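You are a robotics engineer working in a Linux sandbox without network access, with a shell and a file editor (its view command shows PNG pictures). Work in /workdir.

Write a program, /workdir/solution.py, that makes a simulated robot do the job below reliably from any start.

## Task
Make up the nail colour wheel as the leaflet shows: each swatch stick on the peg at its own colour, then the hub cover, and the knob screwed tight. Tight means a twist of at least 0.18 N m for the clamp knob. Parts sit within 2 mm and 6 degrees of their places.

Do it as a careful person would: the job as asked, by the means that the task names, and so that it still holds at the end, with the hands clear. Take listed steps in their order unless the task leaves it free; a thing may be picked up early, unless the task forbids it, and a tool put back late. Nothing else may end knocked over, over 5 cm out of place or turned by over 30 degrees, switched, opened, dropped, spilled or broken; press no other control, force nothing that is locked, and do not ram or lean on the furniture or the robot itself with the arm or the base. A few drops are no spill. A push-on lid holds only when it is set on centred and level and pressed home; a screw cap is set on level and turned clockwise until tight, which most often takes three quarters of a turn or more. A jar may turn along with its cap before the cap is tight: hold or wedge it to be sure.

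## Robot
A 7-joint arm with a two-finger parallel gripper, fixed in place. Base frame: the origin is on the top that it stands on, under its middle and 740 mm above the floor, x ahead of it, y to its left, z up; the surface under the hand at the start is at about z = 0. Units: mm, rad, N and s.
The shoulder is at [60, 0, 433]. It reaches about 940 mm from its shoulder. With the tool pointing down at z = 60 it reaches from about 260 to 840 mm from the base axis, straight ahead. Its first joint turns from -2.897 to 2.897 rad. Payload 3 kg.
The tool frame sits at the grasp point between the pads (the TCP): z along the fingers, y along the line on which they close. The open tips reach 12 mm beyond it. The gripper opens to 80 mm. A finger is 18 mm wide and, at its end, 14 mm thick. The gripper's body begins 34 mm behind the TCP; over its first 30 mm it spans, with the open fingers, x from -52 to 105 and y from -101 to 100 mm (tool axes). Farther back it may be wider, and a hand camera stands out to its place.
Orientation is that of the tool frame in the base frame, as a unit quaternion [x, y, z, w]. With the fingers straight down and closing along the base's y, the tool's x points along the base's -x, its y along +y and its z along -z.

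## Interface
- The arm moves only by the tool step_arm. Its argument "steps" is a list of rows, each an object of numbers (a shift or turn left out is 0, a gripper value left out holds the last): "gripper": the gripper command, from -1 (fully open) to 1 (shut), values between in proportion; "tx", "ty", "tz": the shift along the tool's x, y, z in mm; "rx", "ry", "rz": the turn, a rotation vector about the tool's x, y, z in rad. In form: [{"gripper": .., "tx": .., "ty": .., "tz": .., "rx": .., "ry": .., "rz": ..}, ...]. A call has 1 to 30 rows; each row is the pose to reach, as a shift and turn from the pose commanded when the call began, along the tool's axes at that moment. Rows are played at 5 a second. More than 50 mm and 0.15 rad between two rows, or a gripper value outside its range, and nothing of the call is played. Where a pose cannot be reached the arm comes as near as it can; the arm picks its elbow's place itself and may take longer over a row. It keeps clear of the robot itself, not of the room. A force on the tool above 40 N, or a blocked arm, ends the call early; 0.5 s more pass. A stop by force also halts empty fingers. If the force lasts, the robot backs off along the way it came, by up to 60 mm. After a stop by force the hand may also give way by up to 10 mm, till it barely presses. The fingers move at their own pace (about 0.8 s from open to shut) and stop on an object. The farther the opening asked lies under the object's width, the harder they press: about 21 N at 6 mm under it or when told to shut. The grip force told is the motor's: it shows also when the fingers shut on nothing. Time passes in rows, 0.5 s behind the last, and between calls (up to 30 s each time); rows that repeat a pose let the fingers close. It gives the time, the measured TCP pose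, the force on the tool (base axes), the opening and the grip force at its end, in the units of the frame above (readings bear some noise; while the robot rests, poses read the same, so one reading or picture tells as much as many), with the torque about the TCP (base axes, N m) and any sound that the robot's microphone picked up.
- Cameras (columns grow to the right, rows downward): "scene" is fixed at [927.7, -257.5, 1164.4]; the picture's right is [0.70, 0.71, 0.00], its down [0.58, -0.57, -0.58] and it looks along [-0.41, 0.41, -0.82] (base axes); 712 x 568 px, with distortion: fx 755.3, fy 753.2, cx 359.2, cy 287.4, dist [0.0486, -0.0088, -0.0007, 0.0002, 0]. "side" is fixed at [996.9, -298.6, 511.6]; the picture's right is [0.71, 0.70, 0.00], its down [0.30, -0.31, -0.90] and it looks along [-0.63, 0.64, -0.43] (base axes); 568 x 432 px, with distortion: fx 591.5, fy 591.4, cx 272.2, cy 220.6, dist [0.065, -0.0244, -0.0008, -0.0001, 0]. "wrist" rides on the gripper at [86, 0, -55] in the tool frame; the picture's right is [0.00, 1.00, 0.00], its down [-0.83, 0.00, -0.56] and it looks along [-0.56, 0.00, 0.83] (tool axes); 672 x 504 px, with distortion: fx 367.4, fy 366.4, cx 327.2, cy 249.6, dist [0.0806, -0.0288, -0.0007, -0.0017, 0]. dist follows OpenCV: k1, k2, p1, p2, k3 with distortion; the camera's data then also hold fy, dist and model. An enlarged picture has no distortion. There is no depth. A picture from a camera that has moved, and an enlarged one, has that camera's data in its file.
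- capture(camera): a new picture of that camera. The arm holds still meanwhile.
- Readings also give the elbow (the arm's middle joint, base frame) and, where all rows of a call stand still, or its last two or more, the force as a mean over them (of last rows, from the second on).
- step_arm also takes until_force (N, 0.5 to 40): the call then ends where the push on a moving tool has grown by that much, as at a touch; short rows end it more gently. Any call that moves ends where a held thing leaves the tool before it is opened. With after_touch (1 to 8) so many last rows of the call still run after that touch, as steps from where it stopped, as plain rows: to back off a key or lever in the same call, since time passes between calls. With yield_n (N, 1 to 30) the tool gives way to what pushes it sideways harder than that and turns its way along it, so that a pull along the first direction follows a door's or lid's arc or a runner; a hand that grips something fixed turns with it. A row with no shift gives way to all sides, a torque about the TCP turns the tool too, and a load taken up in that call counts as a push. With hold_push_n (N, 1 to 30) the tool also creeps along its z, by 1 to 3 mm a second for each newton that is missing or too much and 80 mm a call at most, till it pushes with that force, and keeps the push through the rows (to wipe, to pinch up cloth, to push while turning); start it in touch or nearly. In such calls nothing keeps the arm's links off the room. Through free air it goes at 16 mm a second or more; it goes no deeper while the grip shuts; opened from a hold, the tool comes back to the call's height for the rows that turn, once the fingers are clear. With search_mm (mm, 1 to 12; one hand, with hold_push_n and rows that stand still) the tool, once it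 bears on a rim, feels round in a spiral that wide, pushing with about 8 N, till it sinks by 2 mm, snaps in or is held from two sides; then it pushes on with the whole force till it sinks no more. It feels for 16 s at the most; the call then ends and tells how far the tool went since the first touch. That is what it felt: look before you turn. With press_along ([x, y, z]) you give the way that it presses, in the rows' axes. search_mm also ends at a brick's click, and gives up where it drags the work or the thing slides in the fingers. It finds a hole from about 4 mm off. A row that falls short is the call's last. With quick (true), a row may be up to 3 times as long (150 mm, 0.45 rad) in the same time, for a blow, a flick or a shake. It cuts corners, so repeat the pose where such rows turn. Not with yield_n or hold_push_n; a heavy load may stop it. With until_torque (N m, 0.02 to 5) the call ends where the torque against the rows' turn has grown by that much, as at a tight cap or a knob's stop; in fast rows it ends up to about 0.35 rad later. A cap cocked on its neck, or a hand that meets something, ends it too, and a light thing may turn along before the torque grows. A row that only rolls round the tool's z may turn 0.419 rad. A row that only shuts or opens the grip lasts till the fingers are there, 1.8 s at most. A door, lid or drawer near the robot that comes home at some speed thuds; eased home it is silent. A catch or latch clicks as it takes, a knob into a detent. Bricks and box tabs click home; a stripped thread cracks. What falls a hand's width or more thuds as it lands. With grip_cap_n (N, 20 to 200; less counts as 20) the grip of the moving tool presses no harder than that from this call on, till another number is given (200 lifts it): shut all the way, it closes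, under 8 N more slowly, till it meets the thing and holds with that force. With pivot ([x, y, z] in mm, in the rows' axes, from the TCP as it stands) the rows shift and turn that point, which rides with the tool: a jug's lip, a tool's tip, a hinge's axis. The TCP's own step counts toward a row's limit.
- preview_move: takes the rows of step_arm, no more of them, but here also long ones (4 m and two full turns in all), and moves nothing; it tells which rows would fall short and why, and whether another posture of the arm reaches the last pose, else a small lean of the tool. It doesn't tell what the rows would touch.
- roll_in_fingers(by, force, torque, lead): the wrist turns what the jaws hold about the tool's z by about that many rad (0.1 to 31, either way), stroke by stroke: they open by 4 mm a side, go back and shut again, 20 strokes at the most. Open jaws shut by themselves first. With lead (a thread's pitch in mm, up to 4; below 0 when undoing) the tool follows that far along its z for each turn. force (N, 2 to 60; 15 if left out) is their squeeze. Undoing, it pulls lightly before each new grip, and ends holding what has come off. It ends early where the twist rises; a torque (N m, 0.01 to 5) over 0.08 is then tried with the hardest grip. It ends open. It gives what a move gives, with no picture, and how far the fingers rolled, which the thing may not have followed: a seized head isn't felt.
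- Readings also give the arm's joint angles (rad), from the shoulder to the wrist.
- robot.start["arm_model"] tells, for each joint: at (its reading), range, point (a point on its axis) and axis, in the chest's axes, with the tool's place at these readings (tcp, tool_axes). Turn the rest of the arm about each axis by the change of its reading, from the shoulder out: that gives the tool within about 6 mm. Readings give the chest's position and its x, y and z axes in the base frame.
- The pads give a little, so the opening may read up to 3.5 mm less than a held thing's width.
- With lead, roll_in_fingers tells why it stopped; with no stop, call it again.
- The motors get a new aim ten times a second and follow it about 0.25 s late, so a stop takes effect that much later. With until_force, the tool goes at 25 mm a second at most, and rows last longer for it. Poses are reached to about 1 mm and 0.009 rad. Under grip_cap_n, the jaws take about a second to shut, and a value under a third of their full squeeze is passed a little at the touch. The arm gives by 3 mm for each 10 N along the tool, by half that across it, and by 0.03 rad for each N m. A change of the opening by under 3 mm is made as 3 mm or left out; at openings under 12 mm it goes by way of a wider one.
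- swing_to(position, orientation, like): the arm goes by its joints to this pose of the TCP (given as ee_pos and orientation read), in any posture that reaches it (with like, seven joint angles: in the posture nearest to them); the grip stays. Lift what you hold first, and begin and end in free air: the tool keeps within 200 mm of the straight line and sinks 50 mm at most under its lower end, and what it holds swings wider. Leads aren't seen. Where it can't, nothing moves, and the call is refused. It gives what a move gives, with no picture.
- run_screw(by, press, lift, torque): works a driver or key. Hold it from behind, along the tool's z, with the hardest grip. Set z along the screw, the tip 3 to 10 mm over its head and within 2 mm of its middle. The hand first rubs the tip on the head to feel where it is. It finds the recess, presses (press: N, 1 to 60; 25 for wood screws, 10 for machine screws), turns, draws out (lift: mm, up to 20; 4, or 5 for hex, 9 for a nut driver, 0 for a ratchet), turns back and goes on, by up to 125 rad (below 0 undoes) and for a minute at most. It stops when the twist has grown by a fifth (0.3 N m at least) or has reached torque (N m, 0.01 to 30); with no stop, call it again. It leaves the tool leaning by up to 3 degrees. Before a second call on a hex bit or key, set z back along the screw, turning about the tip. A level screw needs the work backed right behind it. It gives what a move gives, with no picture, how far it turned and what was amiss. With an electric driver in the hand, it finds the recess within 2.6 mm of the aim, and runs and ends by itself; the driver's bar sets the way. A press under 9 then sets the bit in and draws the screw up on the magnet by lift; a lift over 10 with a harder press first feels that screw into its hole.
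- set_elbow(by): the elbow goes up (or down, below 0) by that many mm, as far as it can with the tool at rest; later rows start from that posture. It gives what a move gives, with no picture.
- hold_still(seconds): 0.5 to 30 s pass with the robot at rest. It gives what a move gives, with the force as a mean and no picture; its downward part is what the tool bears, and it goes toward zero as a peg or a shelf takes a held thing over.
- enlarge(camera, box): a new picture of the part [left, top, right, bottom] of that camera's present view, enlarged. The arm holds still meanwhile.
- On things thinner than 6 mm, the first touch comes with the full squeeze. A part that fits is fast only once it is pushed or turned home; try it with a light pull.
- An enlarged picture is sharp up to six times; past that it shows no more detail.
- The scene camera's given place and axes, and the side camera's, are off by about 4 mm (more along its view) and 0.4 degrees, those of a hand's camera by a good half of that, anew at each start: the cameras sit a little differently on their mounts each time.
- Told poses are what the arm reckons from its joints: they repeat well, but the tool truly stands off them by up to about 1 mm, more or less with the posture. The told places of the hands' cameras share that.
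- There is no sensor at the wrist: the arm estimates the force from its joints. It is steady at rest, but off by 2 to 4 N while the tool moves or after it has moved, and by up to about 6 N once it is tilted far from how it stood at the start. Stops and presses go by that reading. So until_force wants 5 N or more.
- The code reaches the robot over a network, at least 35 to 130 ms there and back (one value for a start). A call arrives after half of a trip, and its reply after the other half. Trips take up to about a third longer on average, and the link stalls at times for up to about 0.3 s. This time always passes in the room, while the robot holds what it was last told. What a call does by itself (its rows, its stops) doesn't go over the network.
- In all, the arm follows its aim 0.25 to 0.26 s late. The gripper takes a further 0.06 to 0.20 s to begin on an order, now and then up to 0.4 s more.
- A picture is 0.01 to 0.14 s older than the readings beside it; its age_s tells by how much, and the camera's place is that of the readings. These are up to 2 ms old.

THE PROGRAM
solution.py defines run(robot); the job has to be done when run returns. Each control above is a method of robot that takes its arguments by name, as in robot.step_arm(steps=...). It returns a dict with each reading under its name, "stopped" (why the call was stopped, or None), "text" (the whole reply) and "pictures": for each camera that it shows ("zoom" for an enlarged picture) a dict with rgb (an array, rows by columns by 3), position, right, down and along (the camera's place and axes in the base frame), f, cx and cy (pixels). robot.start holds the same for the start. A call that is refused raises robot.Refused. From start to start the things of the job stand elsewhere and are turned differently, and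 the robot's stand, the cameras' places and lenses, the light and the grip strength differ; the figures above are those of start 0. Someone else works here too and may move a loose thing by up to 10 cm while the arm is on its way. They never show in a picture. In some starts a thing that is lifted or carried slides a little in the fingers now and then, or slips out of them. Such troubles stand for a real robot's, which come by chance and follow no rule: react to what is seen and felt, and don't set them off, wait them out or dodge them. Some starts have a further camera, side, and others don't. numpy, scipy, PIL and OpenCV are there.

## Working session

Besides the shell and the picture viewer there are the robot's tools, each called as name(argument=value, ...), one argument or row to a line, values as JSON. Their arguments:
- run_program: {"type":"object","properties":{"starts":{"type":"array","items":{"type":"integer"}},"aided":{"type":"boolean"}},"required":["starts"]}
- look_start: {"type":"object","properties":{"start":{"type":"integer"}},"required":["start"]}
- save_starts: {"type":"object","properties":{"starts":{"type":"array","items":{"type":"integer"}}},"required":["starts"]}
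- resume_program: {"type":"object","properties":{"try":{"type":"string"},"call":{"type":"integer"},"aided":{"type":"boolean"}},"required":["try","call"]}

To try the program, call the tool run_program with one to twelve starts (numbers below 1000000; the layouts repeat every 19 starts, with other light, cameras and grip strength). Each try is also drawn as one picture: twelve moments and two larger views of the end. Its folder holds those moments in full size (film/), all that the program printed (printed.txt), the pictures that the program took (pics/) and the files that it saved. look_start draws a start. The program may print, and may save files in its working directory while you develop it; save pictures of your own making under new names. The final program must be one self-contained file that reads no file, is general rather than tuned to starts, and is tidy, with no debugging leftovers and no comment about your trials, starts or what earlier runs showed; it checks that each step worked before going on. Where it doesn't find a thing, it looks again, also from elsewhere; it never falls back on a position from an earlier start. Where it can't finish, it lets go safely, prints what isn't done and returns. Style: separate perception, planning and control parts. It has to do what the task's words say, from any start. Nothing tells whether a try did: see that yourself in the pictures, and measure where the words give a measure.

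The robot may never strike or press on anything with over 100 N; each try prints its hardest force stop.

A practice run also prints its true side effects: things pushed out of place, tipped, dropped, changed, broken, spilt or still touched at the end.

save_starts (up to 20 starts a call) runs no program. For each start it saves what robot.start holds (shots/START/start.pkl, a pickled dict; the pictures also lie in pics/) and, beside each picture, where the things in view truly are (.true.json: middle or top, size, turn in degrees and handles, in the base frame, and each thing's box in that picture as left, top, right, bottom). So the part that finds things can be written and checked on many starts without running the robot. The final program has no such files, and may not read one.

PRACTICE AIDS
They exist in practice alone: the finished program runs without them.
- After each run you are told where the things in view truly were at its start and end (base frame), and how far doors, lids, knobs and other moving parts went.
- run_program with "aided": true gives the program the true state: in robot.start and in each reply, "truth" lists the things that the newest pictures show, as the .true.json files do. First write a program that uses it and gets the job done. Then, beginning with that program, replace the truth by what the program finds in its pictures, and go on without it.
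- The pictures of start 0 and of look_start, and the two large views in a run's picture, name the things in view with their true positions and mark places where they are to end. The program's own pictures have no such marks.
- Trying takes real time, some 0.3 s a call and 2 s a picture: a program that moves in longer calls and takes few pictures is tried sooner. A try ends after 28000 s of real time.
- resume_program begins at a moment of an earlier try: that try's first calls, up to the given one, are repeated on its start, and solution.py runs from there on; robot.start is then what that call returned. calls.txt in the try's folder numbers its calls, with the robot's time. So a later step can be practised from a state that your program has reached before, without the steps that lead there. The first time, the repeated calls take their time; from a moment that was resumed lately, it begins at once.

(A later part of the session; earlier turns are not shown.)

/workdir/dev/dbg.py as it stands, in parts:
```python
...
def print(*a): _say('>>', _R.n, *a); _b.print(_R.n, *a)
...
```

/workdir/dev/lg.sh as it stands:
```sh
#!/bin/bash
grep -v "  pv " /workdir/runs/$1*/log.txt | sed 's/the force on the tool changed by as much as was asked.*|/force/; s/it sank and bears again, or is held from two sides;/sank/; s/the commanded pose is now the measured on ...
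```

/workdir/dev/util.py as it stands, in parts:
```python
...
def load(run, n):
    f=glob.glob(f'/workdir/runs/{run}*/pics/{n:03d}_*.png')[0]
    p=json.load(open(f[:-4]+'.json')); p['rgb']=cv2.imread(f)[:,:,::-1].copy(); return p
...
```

View /workdir/runs/035_start48/film.png

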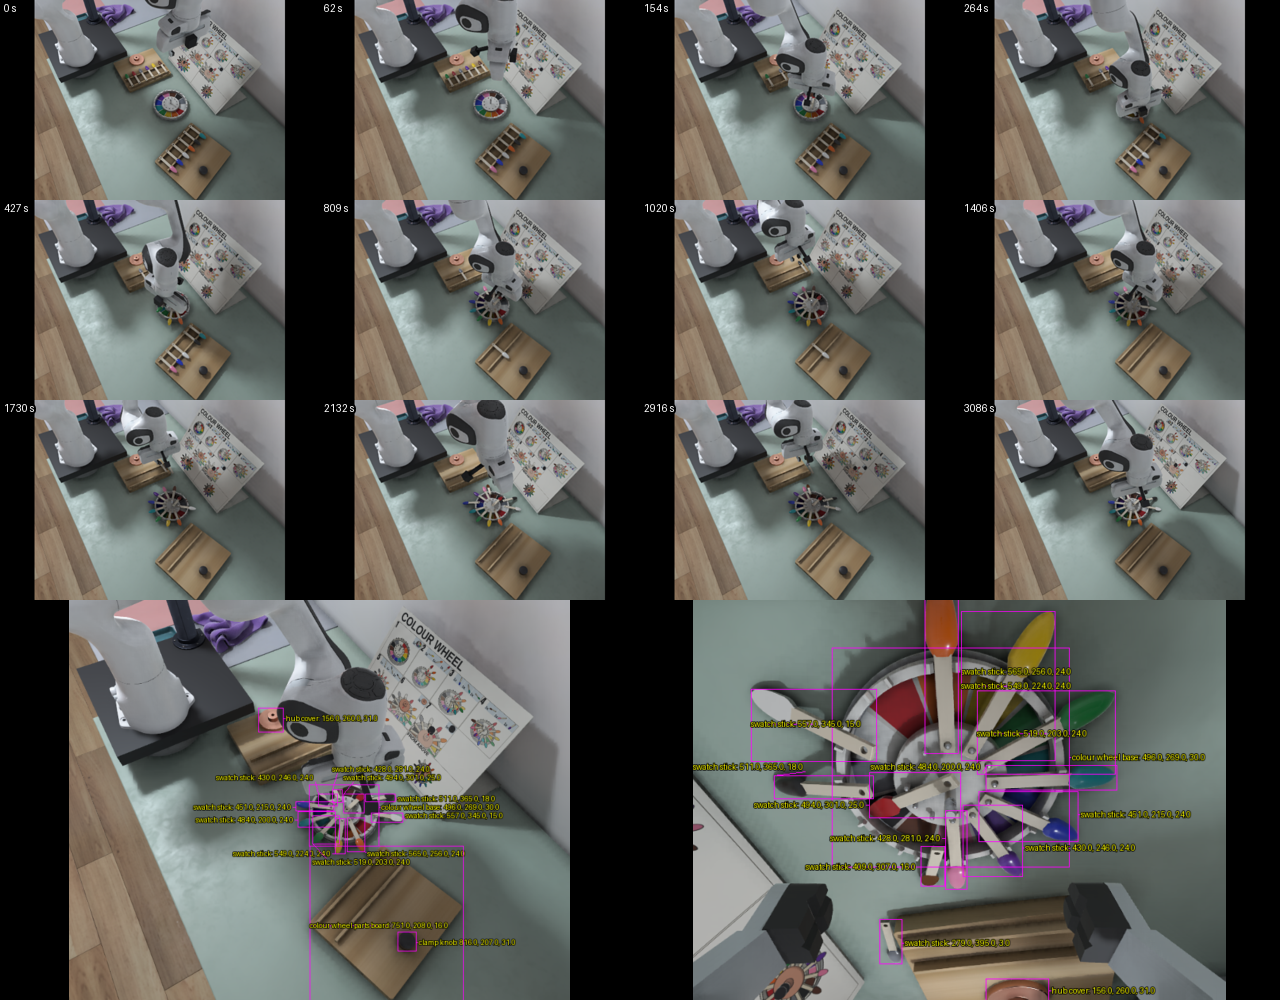

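```bash
cd /workdir && dev/lg.sh 035_start48 230 | awk '{print} /sits_right True orange/{exit}'; echo ......; dev/lg.sh 035_start48 200 | awk '/670 fit_seated orange/{f=1} f{print}' | grep -E ">>|identify|passed its" | cut -c1-170 | head -90
```

```text
  1 spot_wheel [0.85]
  1 spot_wheel [0.88]
  1 spot_wheel [0.58]
  3 spot_wheel [0.88]
  7 spot_wheel [0.82]
  7 fit_empty_wheel [482.2 268.9   1.2] [ 0.1 -0.2 17.3] q=0.92 div:0.90 hub:1.00 rim:0.86
  11 spot_wheel [0.85]
  11 fit_empty_wheel [483.8 265.6   1.6] [ 0.3 -0.2 17.2] q=0.92 div:0.94 hub:0.97 rim:0.84
  15 spot_wheel [0.86]
  15 fit_empty_wheel [486.8 267.2   1.3] [ 0.3  0.1 17.2] q=0.92 div:0.92 hub:1.00 rim:0.86
  19 spot_wheel [0.83]
  19 fit_empty_wheel [485.4 270.8   1.4] [ 0.1  0.1 17.2] q=0.92 div:0.90 hub:1.00 rim:0.88
  41 identify red [307.6 197.3  35.3] [-0.5  0.8  0.7] [ 0.   0.  -0.1]
  pickcol red 0.03 orange +0.17
   [50 112s step_arm] [484.5, 267.5, 100.6] F=[-1.6, -0.3, 2.0] T=[-0.07, -0.21, 0.15] w=0.0 row 10: the held thing left the tool;   | 
>> 50 red: the arm did not get there: stopped in row 10: the held thing left the tool; 
  grasp red [-0. -0.  5.] 1.24
  58 identify_askew red [506.3 259.1  28.7] [ -5.7 -23.  135. ] q=0.80 end:0.90 hol:0.79 nai:1.00 roo:0.30 sid:0.83
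  grasp red [-0. -0.  5.] 1.73
   [63 127s step_arm] [485.1, 272.0, 57.0] F=[0.1, -3.7, 2.1] T=[0.31, 0.07, -0.01] w=21.4 row 4: the force on the tool passed its limit at 40 N (the readings are from after the stop);   | 
>> 63 red: the arm did not get there: stopped in row 4: the force on the tool passed its limit at 40 N (the readings are from after the stop); 
  grasp red [-0. -0. -5.] 1.89
  71 identify_askew red [506.6 258.6  29.1] [ -1.7 -13.2 135.2] q=0.77 end:0.60 hol:0.57 nai:0.93 roo:0.40 sid:0.96
  grasp red [-0. -0. -5.] 1.87
   [74 139s step_arm] [481.8, 282.7, 50.4] F=[-3.1, 2.0, 2.4] T=[0.02, -0.04, 0.02] w=20.7 row 3: force 
>> 75 red: the fingers met something beside it
  grasp red [ 5. -0. -0.] 1.79
  83 identify_askew red [508.3 257.1  28.4] [ -1.6 -14.6 134.9] q=0.74 end:0.60 hol:0.50 nai:0.87 roo:0.40 sid:0.96
  grasp red [ 5. -0. -0.] 1.8
   [85 152s step_arm] [485.5, 272.2, 60.3] F=[-0.9, -3.7, -0.5] T=[0.22, 0.02, -0.02] w=20.2 row 5: the force on the tool passed its limit at 40 N (the readings are from after the stop);   | 
>> 85 red: the arm did not get there: stopped in row 5: the force on the tool passed its limit at 40 N (the readings are from after the stop); 
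  grasp red [ 0. -0. 10.] 1.63
  93 identify_askew red [508.6 257.8  27.8] [ -3.1 -19.3 134.6] q=0.81 end:0.70 hol:0.68 nai:1.00 roo:0.40 sid:0.90
  grasp red [ -0.   0. -10.] 1.98
   [96 165s step_arm] [489.4, 272.7, 47.5] F=[-3.5, -4.1, 1.7] T=[0.12, 0.05, -0.11] w=24.6 row 3: force 
>> 97 red: the fingers met something beside it
  grasp red [0. 5. 0.] 1.77
  105 identify_askew red [510.  259.2  28.6] [ -1.9 -15.2 134.9] q=0.79 end:0.90 hol:0.61 nai:0.89 roo:0.50 sid:0.86
  grasp red [ -0.  -0. -10.] 1.96
   [108 178s step_arm] [485.0, 281.6, 44.6] F=[-2.9, 0.0, -1.7] T=[0.24, 0.05, -0.03] w=24.2 row 4: force 
>> 109 red: the fingers met something beside it
  grasp red [ 0. -5. -0.] 1.81
  117 identify_askew red [512.8 260.   29. ] [ -1.9 -14.6 135. ] q=0.73 end:0.60 hol:0.57 nai:0.92 roo:0.40 sid:0.84
  grasp red [-0. -5. -0.] 1.81
   [120 192s step_arm] [491.7, 277.2, 48.7] F=[-1.7, -2.3, 0.9] T=[-0.18, 0.04, 0.12] w=20.7 row 3: force 
>> 121 red: the fingers met something beside it
  128 identify orange [656.6 200.3  35.8] [-0.9 -0.4  0.8] [0.  0.  0.1]
  pickcol orange 0.04 red +0.12
  138 fit_held [-0.  -0.3 -0.1] [-0.2 -0.1 -0. ] q=0.97 end:0.80 hol:1.00 nai:1.00 roo:1.00 sid:1.00
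  138 track_wheel [ 9.2  2.2 -0.1] [0.  0.  0.1]
  140 fit_held [ 0.4 -0.2  0. ] [0.3 2.5 0. ] q=1.00 end:1.00 hol:1.00 nai:1.00 roo:1.00 sid:1.00
  140 track_wheel [-0.1 -0.   0.2] [0. 0. 0.]
   [142 222s step_arm] [551.2, 260.7, 35.8] F=[-0.2, -1.2, 3.1] T=[0.13, 0.05, 0.1] w=9.0 row 6: force 
   miss 143 [2.4 1.1 2. ] [-0.3  0.5 -0.5] [549.2 262.3  33.7] -0.71 [0.695, 0.829, -0.148, 2.063, 0.368, 0.244, 0.45]
>> 144 orange: it did not go down into its seat
  146 fit_held [0.9 0.1 0.3] [-0.3  2.4 -0. ] q=0.96 end:1.00 hol:0.86 nai:1.00 roo:1.00 sid:1.00
  146 track_wheel [-0.8  2.6 -0.2] [0.  0.  0.3]
  148 fit_held [-0.3  0.1  0.1] [ 0.  0. -0.] q=0.98 end:1.00 hol:0.93 nai:1.00 roo:1.00 sid:1.00
  148 track_wheel [-0.2 -0.1  0.1] [ 0.  0. -0.]
   [150 247s step_arm] [548.7, 262.8, 35.8] F=[-0.6, -1.3, 3.5] T=[0.1, 0.12, 0.17] w=9.0 row 6: force 
   miss 151 [-0.4  5.7  1.2] [-0.8  0.4 -1.8] [550.4 268.3  34.7] -0.71 [0.702, 0.831, -0.143, 2.077, 0.333, 0.182, 0.464]
>> 152 orange: it did not go down into its seat
  grasp orange [-0. -0. -5.] 0.05
  168 identify_askew orange [656.3 200.   36. ] [-1.5 -0.4 16.5] q=0.99 end:1.00 hol:1.00 nai:1.00 roo:1.00 sid:0.97
  grasp orange [ 0. -0. -5.] 0.05
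  178 fit_held [-0.7 -0.6  0. ] [ 1.6 -0.2  0. ] q=1.00 end:1.00 hol:1.00 nai:1.00 roo:1.00 sid:1.00
  178 track_wheel [2.1 3.5 0.1] [0.  0.  1.5]
  180 fit_held [ 0.1 -0.2 -0.1] [-0.9  0.   0.2] q=1.00 end:1.00 hol:1.00 nai:1.00 roo:1.00 sid:1.00
  180 track_wheel [-0.2 -0.1 -0.2] [ 0.  0. -0.]
   [182 307s step_arm] [555.2, 267.3, 33.4] F=[-2.1, -1.8, 2.4] T=[0.07, -0.22, 0.3] w=9.2 row 5: force 
   miss 183 [-0.3 -4.5  0.7] [ 0.2 -0.1  1.8] [554.6 262.8  32.8] -0.69 [0.677, 0.838, -0.148, 2.021, 0.325, 0.319, 0.492]
>> 184 orange: it did not go down into its seat
  186 fit_held [0.4 0.1 0.1] [-0.7  0.1 -0.1] q=1.00 end:1.00 hol:1.00 nai:1.00 roo:1.00 sid:1.00
  186 track_wheel [-0.1 -2.   0.3] [ 0.  0. -2.]
  188 fit_held [-0.3  0.5 -0.1] [-0.5  0.1 -0.1] q=1.00 end:1.00 hol:1.00 nai:1.00 roo:1.00 sid:1.00
  188 track_wheel [ 0.1 -0.  -0.6] [ 0.   0.  -0.1]
   miss 190 [-0.   0.1 -2.9] [0.3 0.  0. ] [555.3 262.6  33.3] -0.71 [0.649, 0.834, -0.122, 2.028, 0.332, 0.3, 0.476]
   [191 340s step_arm] [555.0, 263.9, 30.6] F=[1.5, -2.2, 0.9] T=[0.35, 0.08, 0.11] w=9.2 row 5: sank   | 
  195 track_wheel [ 1.1 -0.   0.3] [0.  0.  0.6]
  195 fit_seated orange q=1.00 nai:1.00 roo:1.00 sid:1.00
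  195 sits_right True orange 0.05 red +0.09
......
  680 identify_askew red None
>> 680 red: it was not where it had been
>> 692 red: it was not found
  716 identify_askew red [509.9 267.9  38.1] [ -7.5  13.8 119.1] q=0.77 end:1.00 hol:1.00 nai:0.65 roo:0.30 sid:0.80
>> 722 red: the fingers did not close on it
  730 identify_askew red [508.8 267.8  37.6] [-12.9  10.4 119. ] q=0.86 end:1.00 hol:1.00 nai:0.96 roo:0.00 sid:0.98
>> 736 red: the fingers did not close on it
  744 identify_askew red [513.2 266.8  24.3] [ -0.4  -6.2 120.1] q=0.86 end:0.90 hol:1.00 nai:0.96 roo:0.40 sid:0.84
>> 748 red: the fingers met something beside it
  756 identify_askew red [513.4 266.9  23.7] [  0.9  -4.1 120.2] q=0.85 end:0.90 hol:1.00 nai:0.93 roo:0.00 sid:0.98
>> 760 red: the fingers met something beside it
  768 identify_askew red [513.6 265.9  26. ] [  0.4  -2.5 120.1] q=0.82 end:0.80 hol:1.00 nai:0.93 roo:0.00 sid:0.93
>> 772 red: the fingers met something beside it
  782 identify_askew black [312.4 348.4  36.1] [ -0.6  -2.3 177.2] q=0.98 end:1.00 hol:1.00 nai:0.98 roo:1.00 sid:0.96
>> 798 black: it did not go down into its seat
>> 806 black: it did not go down into its seat
  822 identify_askew black [314.  349.5  35.5] [ -0.3  -1.5 177.9] q=0.96 end:1.00 hol:1.00 nai:1.00 roo:1.00 sid:0.87
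>> 838 black: it did not go down into its seat
>> 846 black: it did not go down into its seat
  862 identify_askew black [313.7 349.4  35.4] [ -0.3  -2.1 177.8] q=1.00 end:1.00 hol:1.00 nai:1.00 roo:1.00 sid:1.00
>> 878 black: it did not go down into its seat
>> 886 black: it did not go down into its seat
  902 identify_askew black [314.  349.2  35.7] [ -0.4   1.7 177.6] q=0.99 end:1.00 hol:1.00 nai:1.00 roo:1.00 sid:0.97
>> 919 black: it did not go down into its seat
   [931 1700s step_arm] [286.4, 395.2, 71.3] F=[-1.4, -1.4, 1.7] T=[0.21, -0.08, 0.32] w=24.2 row 9: the force on the tool passed its limit at 40 N (the readings are from
>> 931 grey: the arm did not get there: stopped in row 9: the force on the tool passed its limit at 40 N (the readings are from after the stop); 
  939 identify_askew grey [317.9 387.4   5.2] [ -1.1  -1.4 169.5] q=0.93 end:0.80 hol:1.00 nai:0.93 roo:1.00 sid:0.91
   [941 1711s step_arm] [293.9, 393.0, 50.2] F=[-0.8, -1.7, -1.5] T=[0.02, 0.02, 0.43] w=21.2 row 5: the force on the tool passed its limit at 40 N (the readings are from
>> 941 grey: the arm did not get there: stopped in row 5: the force on the tool passed its limit at 40 N (the readings are from after the stop); 
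  949 identify_askew grey [317.9 387.7   5. ] [ -0.9  -1.2 169.6] q=0.93 end:1.00 hol:1.00 nai:0.93 roo:1.00 sid:0.84
   [951 1722s step_arm] [285.0, 395.2, 48.2] F=[-1.7, 0.3, 1.0] T=[-0.05, -0.11, 0.41] w=21.2 row 5: the force on the tool passed its limit at 40 N (the readings are from
>> 951 grey: the arm did not get there: stopped in row 5: the force on the tool passed its limit at 40 N (the readings are from after the stop); 
  959 identify_askew grey [312.9 349.2  36.1] [ -0.5  -1.1 177.7] q=1.00 end:1.00 hol:1.00 nai:1.00 roo:1.00 sid:1.00
>> 976 grey: it did not go down into its seat
  992 identify_askew grey [318.1 387.3   5.5] [ -1.3  -4.  169.4] q=0.77 end:0.10 hol:1.00 nai:1.00 roo:1.00 sid:0.60
   [995 1799s step_arm] [293.6, 391.6, 34.9] F=[-1.1, 0.4, 0.7] T=[0.03, -0.19, 0.33] w=24.2 row 4: the force on the tool passed its limit at 40 N (the readings are from 
>> 995 grey: the arm did not get there: stopped in row 4: the force on the tool passed its limit at 40 N (the readings are from after the stop); 
  1003 identify_askew grey [312.5 348.5  35.8] [ -0.1   1.6 177.3] q=1.00 end:1.00 hol:1.00 nai:1.00 roo:1.00 sid:0.99
>> 1024 grey: it does not sit right
  1032 identify_askew grey None
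>> 1032 grey: it was not where it had been
  1051 identify_askew red None
>> 1051 red: it was not where it had been
  1076 identify_askew red None
>> 1076 red: it was not where it had been
>> 1088 red: it was not found
  1112 identify_askew red None
>> 1112 red: it was not where it had been
  1137 identify_askew red None
>> 1137 red: it was not where it had been
>> 1149 red: it was not found
  1173 identify_askew red None
>> 1173 red: it was not where it had been
  1183 identify_askew blue [455.4 219.3  33.1] [  22.9    8.6 -129.3] q=1.00 end:1.00 hol:1.00 nai:1.00 roo:1.00 sid:0.99
  1209 identify_askew brown None
>> 1209 brown: it was not where it had been
>> 1223 brown: it was not found
>> 1234 brown: it was not found
  1258 identify_askew brown None
>> 1258 brown: it was not where it had been
>> 1272 brown: it was not found
>> 1283 brown: it was not found
  1307 identify_askew brown None
>> 1307 brown: it was not where it had been
  1317 identify_askew black None
>> 1317 black: it was not where it had been
  1342 identify_askew black None
>> 1342 black: it was not where it had been
>> 1355 black: it was not found
  1381 identify_askew black None
>> 1381 black: it was not where it had been
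  1406 identify_askew black None
>> 1406 black: it was not where it had been
>> 1419 black: it was not found
  1445 identify_askew black None
>> 1445 black: it was not where it had been
  1455 identify_askew grey [317.6 387.7   4.7] [ -0.8  -1.5 169.6] q=0.93 end:0.90 hol:1.00 nai:0.93 roo:1.00 sid:0.85
   [1457 2862s step_arm] [289.2, 392.6, 38.9] F=[0.1, -0.5, 2.8] T=[0.06, -0.05, 0.26] w=20.0 row 5: the force on the tool passed its limit at 40 N (the readings are from
>> 1457 grey: the arm did not get there: stopped in row 5: the force on the tool passed its limit at 40 N (the readings are from after the stop); 
  1465 identify_askew grey [317.9 387.4   5. ] [ -1.2  -4.1 169.6] q=0.95 end:0.90 hol:1.00 nai:0.96 roo:1.00 sid:0.93
   [1467 2874s step_arm] [292.9, 391.2, 33.3] F=[-2.7, -1.3, 2.5] T=[0.16, -0.26, 0.23] w=21.2 row 5: the force on the tool passed its limit at 41 N (the readings are fro
>> 1467 grey: the arm did not get there: stopped in row 5: the force on the tool passed its limit at 41 N (the readings are from after the stop); 
  1475 identify_askew grey [318.3 387.4   6.1] [ -1.5  -0.5 169.6] q=0.95 end:0.90 hol:1.00 nai:0.93 roo:1.00 sid:0.93
   [1477 2885s step_arm] [286.8, 395.3, 34.3] F=[-0.7, -0.4, 0.6] T=[0.14, -0.16, 0.27] w=20.9 row 5: the force on the tool passed its limit at 40 N (the readings are fro
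>> 1477 grey: the arm did not get there: stopped in row 5: the force on the tool passed its limit at 40 N (the readings are from after the stop); 
  1485 identify_askew grey [317.9 387.3   5.3] [ -1.4  -4.3 169.5] q=0.95 end:0.70 hol:1.00 nai:1.00 roo:1.00 sid:0.94
   [1487 2897s step_arm] [289.4, 392.2, 33.4] F=[0.2, -1.4, 2.0] T=[0.09, -0.02, 0.43] w=24.2 row 5: the force on the tool passed its limit at 50 N (the readings are from
>> 1487 grey: the arm did not get there: stopped in row 5: the force on the tool passed its limit at 50 N (the readings are from after the stop); 
  1495 identify_askew grey [317.8 387.5   4.8] [ -0.5   2.  169.5] q=0.85 end:0.60 hol:1.00 nai:0.87 roo:1.00 sid:0.78
   [1497 2908s step_arm] [285.8, 394.9, 36.0] F=[-0.8, -3.0, 3.2] T=[0.28, -0.03, 0.42] w=23.9 row 7: the force on the tool passed its limit at 49 N (the readings are fro
```

```bash
cd /workdir && dev/lg.sh 035_start27 230 | awk '/fit_seated white/{c++} c>=2{print}' | head -40; grep -c "  pv " runs/035_start27/log.txt; echo; dev/lg.sh 035_start58 250 | awk '/sits_right True purple/{f=1} f{print}' | grep -v -E "track_wheel|fit_seated" | head -95
```

```text
  356 fit_seated white q=0.70 nai:0.93 roo:0.70 sid:0.51
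  grasp cover [ 10.  -6. 114.] 2.88
  363 identify cover [108.4 269.1  40. ] [ 3.4 -1.4  0.8] [ 0.  0. -0.]
  grasp cover [ 10.  -6. 115.] 2.88
>> 369 cover: the fingers did not close on it
  grasp cover [ 12.  11. -94.] 0.25
  380 identify_askew cover None
>> 380 cover: it was not where it had been
>> 397 cover: it is out of reach
   [416 675s swing_to] [428.3, 322.8, 432.6] F=[-0.9, 0.3, 1.4] T=[0.03, -0.12, 0.05] w=42.2   | 
>> 422 cover: it is out of reach
>> 443 cover: it is out of reach
>> 461 cover: it is out of reach
>> 482 cover: it is out of reach
>> 484 not done: putting on the cover, putting on the knob, tightening the knob
13

  209 sits_right True purple 0.02 blue +0.17
>> 236 pink: it is out of reach
   miss 240 [ 31.  -28.   73.8] [  4.9   2.8 118. ] [ 369.4 -118.5  209. ] 3.4 [-1.196, 0.419, 1.002, 2.44, 2.456, -0.572, -3.644]
   miss 245 [ 31.4 -27.5  74.8] [  5.2   3.5 116.8] [ 369.6 -119.   207.9] 3.4 [-1.19, 0.415, 1.002, 2.447, 2.44, -0.564, -3.646]
>> 245 pink: the arm did not get there: out of reach
   miss 248 [-65.1  -0.6  83.5] [  5.2   2.8 122.8] [ 368.3 -118.5  207. ] 3.36 [-1.197, 0.422, 1.005, 2.445, 2.443, -0.567, -3.653]
   miss 253 [-63.7  -0.2  84.6] [  5.2   2.8 122.8] [ 369.6 -119.   205.8] 3.36 [-1.192, 0.429, 1.0, 2.442, 2.436, -0.569, -3.648]
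>> 253 pink: the arm did not get there: out of reach
   miss 256 [24.3 -4.1 77.5] [  5.2   3.3 121.4] [ 369.4 -118.5  205.8] 3.43 [-1.19, 0.424, 1.004, 2.449, 2.426, -0.564, -3.656]
   miss 261 [24.3 -3.9 78.7] [  5.2   3.3 121.4] [ 369.3 -118.7  204.6] 3.43 [-1.187, 0.428, 1.0, 2.449, 2.423, -0.564, -3.651]
>> 261 pink: the arm did not get there: out of reach
   miss 264 [ 31.6 -27.9  79.2] [  4.3   2.8 115.5] [ 369.6 -118.6  203.5] 3.4 [-1.182, 0.442, 0.997, 2.44, 2.419, -0.578, -3.653]
   miss 269 [ 31.1 -27.8  79.3] [  4.9   3.5 113.9] [ 369.1 -118.6  203.5] 3.4 [-1.19, 0.435, 1.007, 2.452, 2.409, -0.564, -3.663]
>> 269 pink: the arm did not get there: out of reach
   miss 272 [-64.   -0.6  87.8] [  5.1   3.3 119.9] [ 369.  -118.6  202.6] 3.36 [-1.187, 0.436, 1.004, 2.452, 2.403, -0.562, -3.66]
   miss 277 [-63.7  -0.6  89. ] [  5.1   2.6 119.9] [ 369.3 -118.6  201.4] 3.36 [-1.196, 0.449, 1.007, 2.447, 2.402, -0.569, -3.663]
>> 277 pink: the arm did not get there: out of reach
   miss 280 [25.  -4.1 82.2] [  5.1   3.3 118.7] [ 369.7 -118.5  201.1] 3.43 [-1.19, 0.443, 1.009, 2.454, 2.386, -0.564, -3.662]
   miss 285 [24.5 -3.4 83.1] [  5.1   3.3 118.8] [ 369.1 -119.2  200.2] 3.43 [-1.189, 0.445, 1.005, 2.456, 2.382, -0.56, -3.66]
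>> 285 pink: the arm did not get there: out of reach
  grasp brown [ 5. -5. -0.] 1.1
  304 identify brown [542.6  12.1  35.4] [-0.5  0.8  0.7] [ 0.  0. -0.]
  pickcol brown 0.02 black +0.12
  grasp brown [ 5. -5. -0.] 1.1
   miss 325 [77.9 -2.5 -7.1] [ 2.1  5.1 48.1] [ 369.3 -118.    99.4] 2.75 [-1.068, 0.764, 0.888, 2.539, 1.655, -0.574, -3.644]
   miss 330 [77.8 -1.7 -6.7] [ 2.2  5.2 48.2] [ 368.7 -118.5   99.1] 2.75 [-1.07, 0.763, 0.887, 2.539, 1.655, -0.571, -3.646]
>> 330 brown: the arm did not get there: out of reach
   miss 333 [78.7 -1.5 -7.5] [ 2.7  5.2 48.1] [ 369.3 -119.3   99.8] 2.75 [-1.075, 0.756, 0.89, 2.545, 1.649, -0.562, -3.643]
   miss 338 [77.6 -2.9 -7.1] [ 2.1  5.1 48.2] [ 369.3 -117.5   99.5] 2.75 [-1.066, 0.763, 0.887, 2.539, 1.658, -0.571, -3.644]
>> 338 brown: the arm did not get there: out of reach
   miss 341 [26.3 14.4 -8.6] [ 0.8  0.4 -0. ] [528.1  14.7 100. ] 1.1 [-0.447, 0.871, 0.627, 1.902, 2.351, -0.571, -3.637]
   miss 344 [26.1 14.9 -7.1] [0.5 0.4 0.3] [527.7  15.2  98.5] 1.1 [-0.443, 0.876, 0.621, 1.895, 2.367, -0.572, -3.653]
>> 344 brown: the arm did not get there: out of reach
   miss 347 [76.  -1.8 -7.2] [ 2.6  6.1 45. ] [ 367.4 -117.3   99.7] 2.75 [-1.077, 0.757, 0.897, 2.571, 1.593, -0.572, -3.634]
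   miss 348 [-2.2  2.1  1.3] [ 0.9  0.7 -0. ] [ 367.5 -117.3   98.7] 2.05 [-1.075, 0.759, 0.894, 2.571, 1.588, -0.571, -3.629]
   miss 349 [-2.2  2.   1.3] [ 0.9  0.7 -0. ] [ 367.6 -117.3   98.7] 2.05 [-1.075, 0.759, 0.894, 2.571, 1.588, -0.571, -3.629]
   miss 350 [-2.7  1.7  2.5] [0.5 0.9 0.4] [ 367.8 -116.8   97.5] 2.05 [-1.066, 0.766, 0.888, 2.562, 1.599, -0.579, -3.63]
>> 350 brown: the arm did not get there: out of reach
   miss 351 [-2.5  1.8  0.1] [ 0.6  0.8 -0.1] [ 367.7 -117.    99.9] 2.04 [-1.073, 0.759, 0.897, 2.564, 1.607, -0.576, -3.639]
   miss 352 [-2.5  1.8  1.1] [ 0.6  0.8 -0.1] [ 367.7 -117.    98.9] 2.04 [-1.07, 0.761, 0.894, 2.564, 1.602, -0.576, -3.634]
   miss 353 [-2.   1.6  2.2] [0.4 0.3 0.4] [ 368.  -117.4   97.8] 2.04 [-1.077, 0.77, 0.894, 2.552, 1.623, -0.576, -3.656]
   miss 358 [25.4 16.4 -7.2] [ 0.7  0.5 -0. ] [526.6  16.4  98.6] 1.1 [-0.442, 0.873, 0.627, 1.906, 2.346, -0.571, -3.63]
>> 358 brown: the arm did not get there: out of reach
   miss 361 [77.8 -2.1 -6.3] [ 2.2  4.9 48.7] [ 368.9 -118.2   98.7] 2.75 [-1.072, 0.768, 0.888, 2.536, 1.658, -0.574, -3.643]
   miss 366 [77.8 -2.3 -7. ] [ 2.   5.5 48.2] [ 369.1 -118.    99.4] 2.75 [-1.065, 0.759, 0.887, 2.545, 1.644, -0.572, -3.63]
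>> 366 brown: the arm did not get there: out of reach
   miss 369 [26.1 15.2 -9.3] [ 0.4  0.2 -0.1] [527.4  15.1 100.7] 1.1 [-0.452, 0.874, 0.63, 1.899, 2.363, -0.574, -3.658]
   miss 372 [17.4 10.7 -7. ] [1.2 0.4 0.2] [535.   21.6  99.2] 1.1 [-0.41, 0.878, 0.606, 1.874, 2.374, -0.571, -3.644]
>> 372 brown: the arm did not get there: out of reach
   miss 373 [13.5  8.9 -6.4] [1.5 0.1 0.2] [538.1  24.5  98.9] 1.1 [-0.407, 0.881, 0.607, 1.866, 2.37, -0.567, -3.639]
   miss 376 [26.  15.8 -7.6] [0.6 0.6 0.3] [526.9  15.6  99. ] 1.1 [-0.44, 0.871, 0.62, 1.902, 2.361, -0.569, -3.641]
>> 376 brown: the arm did not get there: out of reach
   [377 493s step_arm] [528.0, 15.0, 43.6] F=[-0.5, 0.0, 1.3] T=[0.21, -0.03, 0.01] w=9.0 row 13: force 
  388 identify black [ 234.2 -259.    35.3] [-0.8  0.6  0.7] [0.  0.  0.1]
  pickcol black 0.01 brown +0.13
   miss 398 [ 80.8 -16.    1.4] [ 0.5  0.4 16.3] [ 368.6 -118.1   98.2] 2.13 [-1.075, 0.764, 0.892, 2.553, 1.62, -0.569, -3.644]
  402 fit_held [-0.6  0.8  0.1] [ 0.4 -0.2 -0.3] q=0.98 end:1.00 hol:0.93 nai:1.00 roo:1.00 sid:1.00
  404 fit_held [-0.3  0.3  0.8] [ 0.1  0.2 -0. ] q=1.00 end:1.00 hol:1.00 nai:1.00 roo:1.00 sid:1.00
  410 sits_right True black 0.02 brown +0.15
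  417 identify grey [437.5  55.8  35.7] [-0.6  0.7  0.9] [ 0.   0.  -0.1]
  pickcol grey 0.06 black -0.02
  425 fit_held [-0.1  0.5  0.1] [ 0.7 -0.  -0.1] q=0.96 end:1.00 hol:0.86 nai:1.00 roo:1.00 sid:1.00
  427 fit_held [-0.3 -0.  -0.1] [-1.3  0.  -0.1] q=1.00 end:1.00 hol:1.00 nai:1.00 roo:1.00 sid:1.00
  433 sits_right True grey 0.04 black +0.02
  grasp white [ 0. -0. -5.] -1.22
  441 identify white [ 186.  -200.1   35.8] [-0.6  0.9  0.9] [ 0.  0. -0.]
  pickcol white 0.01 grey +0.10
  grasp white [ 0. -0. -5.] -1.22
  452 fit_held [-0.1  0.2 -0.4] [-0.9 -0.1 -0.1] q=0.94 end:0.80 hol:1.00 nai:1.00 roo:0.80 sid:1.00
  454 fit_held [-0.3 -0.1  0.1] [1.  0.1 0. ] q=0.93 end:1.00 hol:0.86 nai:1.00 roo:0.80 sid:1.00
   [456 608s step_arm] [366.4, -49.6, 33.6] F=[-1.7, -0.9, 1.8] T=[0.12, -0.1, 0.08] w=9.0 row 6: force 
   [457 614s step_arm] [365.8, -50.2, 30.2] F=[-1.2, -1.0, 1.9] T=[0.18, -0.15, -0.13] w=9.0 row 5: sank   | 
  461 sits_right True white 0.02 grey +0.08
  grasp pink [ 17.  21. -32.] -0.66
  493 identify pink [ 137.6 -142.1   35.5] [0.2 1.6 0.7] [ 0.   0.  -0.2]
  pickcol pink 0.02 white +0.30
  grasp pink [ 20.  21. -21.] -0.9
>> 500 pink: it has to be laid down and taken at another slant
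   [506 721s step_arm] [521.6, 58.9, 50.5] F=[-0.8, -0.5, 1.9] T=[0.35, -0.11, -0.21] w=8.8 row 7: force 
  grasp pink [ 0. -5.  5.] 0.97
  517 identify_askew pink [511.2  29.9  36.6] [-0.7  0.1 66.4] q=0.99 end:1.00 hol:1.00 nai:0.98 roo:1.00 sid:0.97
  grasp pink [ 0. -5.  5.] 0.96
   [520 740s step_arm] [521.9, 52.6, 49.9] F=[-1.0, -0.6, 2.2] T=[0.25, 0.11, 0.09] w=20.8 row 4: force 
>> 521 pink: the fingers met something beside it
  grasp pink [-0. -5. -5.] 1.12
  529 identify_askew pink [511.7  30.4  35.3] [ 1.6  0.7 66.5] q=0.94 end:1.00 hol:1.00 nai:0.98 roo:1.00 sid:0.82
  grasp pink [-0. -5. -5.] 1.12
   [532 755s step_arm] [525.2, 60.0, 51.2] F=[0.7, -1.8, 2.0] T=[0.18, 0.03, 0.16] w=20.8 row 4: force 
>> 533 pink: the fingers met something beside it
  grasp pink [ 5. -5. -0.] 1.04
  541 identify_askew pink [511.2  30.2  36.4] [-3.  -1.8 66.5] q=0.99 end:1.00 hol:1.00 nai:0.98 roo:1.00 sid:1.00
  grasp pink [ 5. -5. -0.] 1.05
   [544 771s step_arm] [522.6, 56.1, 47.3] F=[-1.9, -0.7, 2.0] T=[0.25, -0.17, 0.12] w=19.8 row 5: force 
>> 545 pink: the fingers met something beside it
  grasp pink [ 0. -5. 10.] 0.88
```

View /workdir/runs/035_start27/film.png

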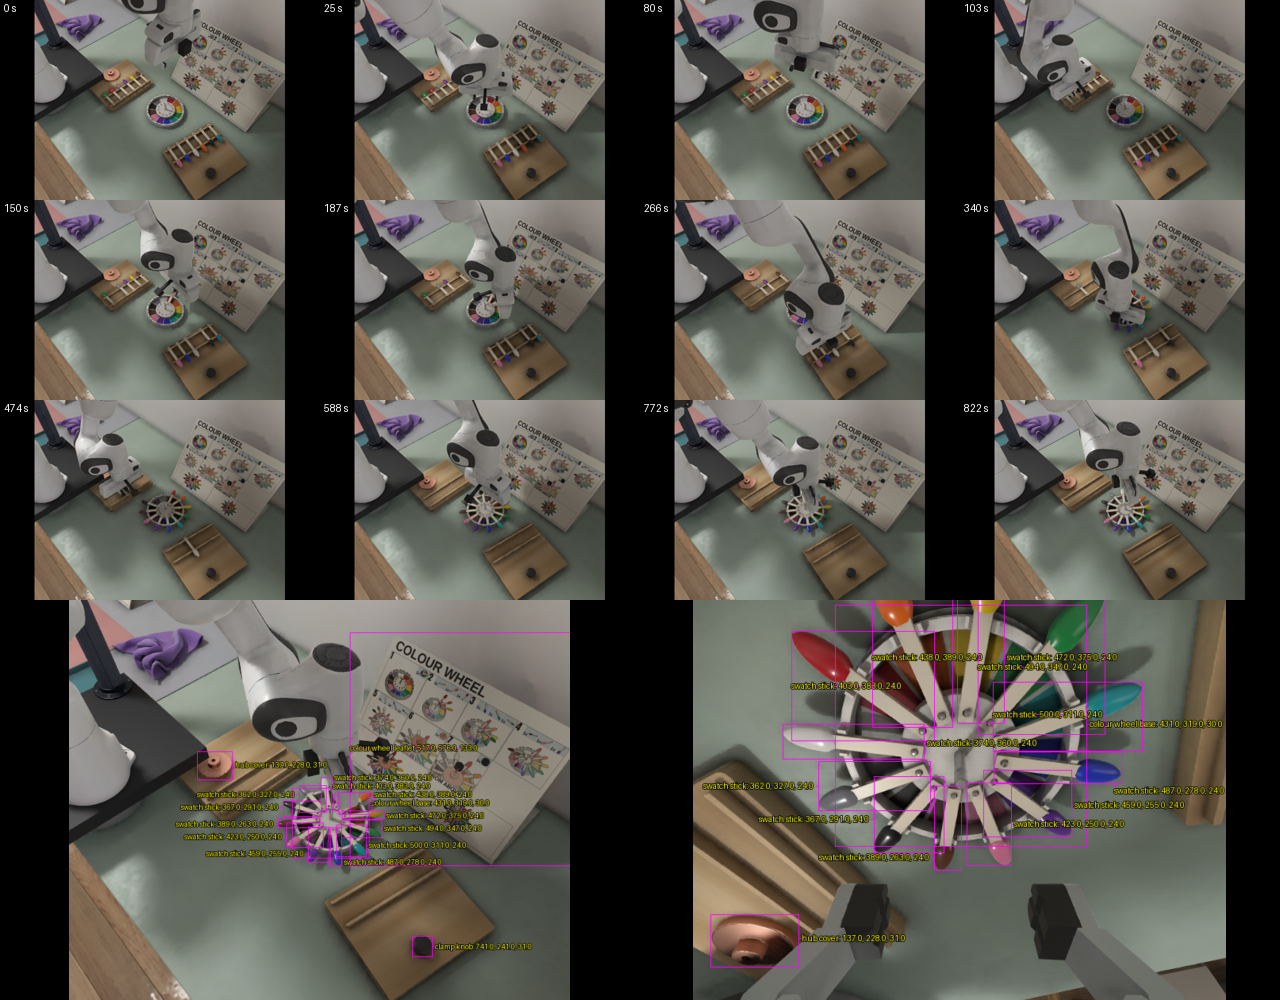

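```bash
cd /workdir && grep -H "find_wheel" runs/0*/log.txt | grep -v None | cut -c1-120; echo; grep -H -E "did not close|not where it had|left the tool" runs/0*/log.txt | grep ">>" | grep -v -E "035_start48" | cut -c1-140; echo; python3 - <<'EOF'
import json,glob,pickle
import numpy as np
f=sorted(glob.glob('shots/10/pics/*scene.true.json'))[0]
t=json.load(open(f))
for x in (t if isinstance(t,list) else t['things']):
    if 'stick' not in x['name']: print({k:v for k,v in x.items() if k!='box'})
print([x for x in (t if isinstance(t,list) else t['things']) if 'stick' in x['name']][0])
o=pickle.load(open('runs/035_start58/out.pkl','rb'))
for l in o['log']:
    if 120<l['n']<300: print(l['n'],l['reading']['ee_pos'],np.round(l['reading']['joint angles'],2))
EOF
```

```text
runs/025_start17/log.txt:  550 find_wheel [ 2.   0.5 -0. ] [ 0.   0.  -8.8]
runs/026_start1/log.txt:  643 find_wheel [ 2.6  1.1 -0.2] [  0.    0.  -10.2]
runs/026_start1/log.txt:  654 find_wheel [ 2.1  1.5 -0.3] [ 0.   0.  -8.7]
runs/026_start1/log.txt:  665 find_wheel [ 1.   1.2 -0.1] [ 0.   0.  -4.4]
runs/026_start11/log.txt:  468 find_wheel [-0.5 -1.7 -0.1] [  0.    0.  -12.9]
runs/026_start11/log.txt:  479 find_wheel [ 0.4 -0.6 -0.4] [  0.    0.  -15.7]
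runs/026_start11/log.txt:  490 find_wheel [ 0.4 -0.  -0. ] [  0.    0.  -30.9]
runs/028_start25/log.txt:  506 find_wheel [ 0.7 -0.9 -0.4] [ 0.   0.  -8.9]
runs/033_start32/log.txt:  474 find_wheel [-0.5  0.7 -0.1] [  0.    0.  -12.4]

runs/014_start6/log.txt:>> 362 black: it was not where it had been
runs/014_start6/log.txt:>> 384 black: it was not where it had been
runs/014_start6/log.txt:>> 406 black: it was not where it had been
runs/014_start6/log.txt:>> 428 black: it was not where it had been
runs/015_start6/log.txt:>> 366 black: it was not where it had been
runs/019_start5/log.txt:>> 55 red: the wheel was not where it had been
runs/020_start2/log.txt:>> 569 FAILED the wheel was not where it had been
runs/021_start0/log.txt:>> 442 cover: it was not where it had been
runs/033_start26/log.txt:>> 149 teal: the arm did not get there: stopped in row 4: the held thing left the tool; the commanded pose is now t
runs/033_start39/log.txt:>> 416 knob: the fingers did not close on it
runs/035_start27/log.txt:>> 369 cover: the fingers did not close on it
runs/035_start27/log.txt:>> 380 cover: it was not where it had been

{'name': 'colour wheel base', 'centre': [485.0, 268.0, 30.0], 'size': [166.0, 166.0, 60.0], 'yaw': -73.0, 'tilt': 0, 'foot_top_z': [0.0, 60.0]}
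{'name': 'hub cover', 'centre': [156.0, 260.0, 31.0], 'size': [80.0, 80.0, 21.0], 'yaw': 178.0, 'tilt': 0, 'foot_top_z': [20.0, 41.0]}
{'name': 'clamp knob', 'centre': [816.0, 207.0, 31.0], 'size': [32.0, 32.0, 21.0], 'yaw': -164.0, 'tilt': 0, 'foot_top_z': [20.0, 41.0]}
{'name': 'swatch stick', 'centre': [269.0, 199.0, 34.0], 'size': [89.0, 18.0, 7.0], 'yaw': 178.0, 'tilt': 0, 'foot_top_z': [31.0, 38.0], 'box': [272, 219, 302, 251]}
127 [349.2, -155.7, 99.9] [-0.49  0.38  0.05  2.85  0.24 -0.09  0.49]
129 [349.2, -155.3, 51.8] [-0.55  0.59  0.1   2.77  0.22 -0.22  0.49]
135 [349.2, -155.5, 100.3] [-0.5   0.38  0.07  2.85  0.24 -0.1   0.48]
142 [234.8, -306.8, 98.5] [-0.94  0.41  0.02  2.75  0.6  -0.02  0.94]
152 [318.6, -160.1, 99.2] [-0.61  0.38  0.17  2.9   0.46 -0.15  0.79]
154 [318.7, -159.8, 51.5] [-0.71  0.61  0.22  2.82  0.39 -0.32  0.79]
160 [319.4, -159.6, 99.9] [-0.61  0.37  0.17  2.9   0.46 -0.13  0.78]
165 [149.8, -198.8, 98.3] [-0.49  0.35 -0.33  3.02  0.48  0.04  0.72]
173 [286.9, -151.8, 101.2] [-1.06  0.44  0.59  2.73  1.82 -0.07 -0.12]
175 [287.3, -153.4, 52.8] [-1.32  0.88  0.72  2.41  2.1  -0.44 -0.6 ]
182 [288.7, -155.5, 99.8] [-1.45  0.83  0.86  2.42  2.26 -0.55 -0.74]
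190 [485.4, 68.1, 98.5] [-0.27  0.82  0.6   2.03  2.27 -0.57 -3.36]
201 [294.7, -136.7, 100.0] [-0.54  0.47  0.17  2.56  2.57 -0.14 -0.2 ]
203 [271.4, -122.0, 53.1] [-0.2   0.6  -0.09  2.59  2.54  0.06 -0.04]
209 [292.7, -134.3, 99.8] [-0.46  0.46  0.15  2.6   2.39 -0.12  0.05]
```

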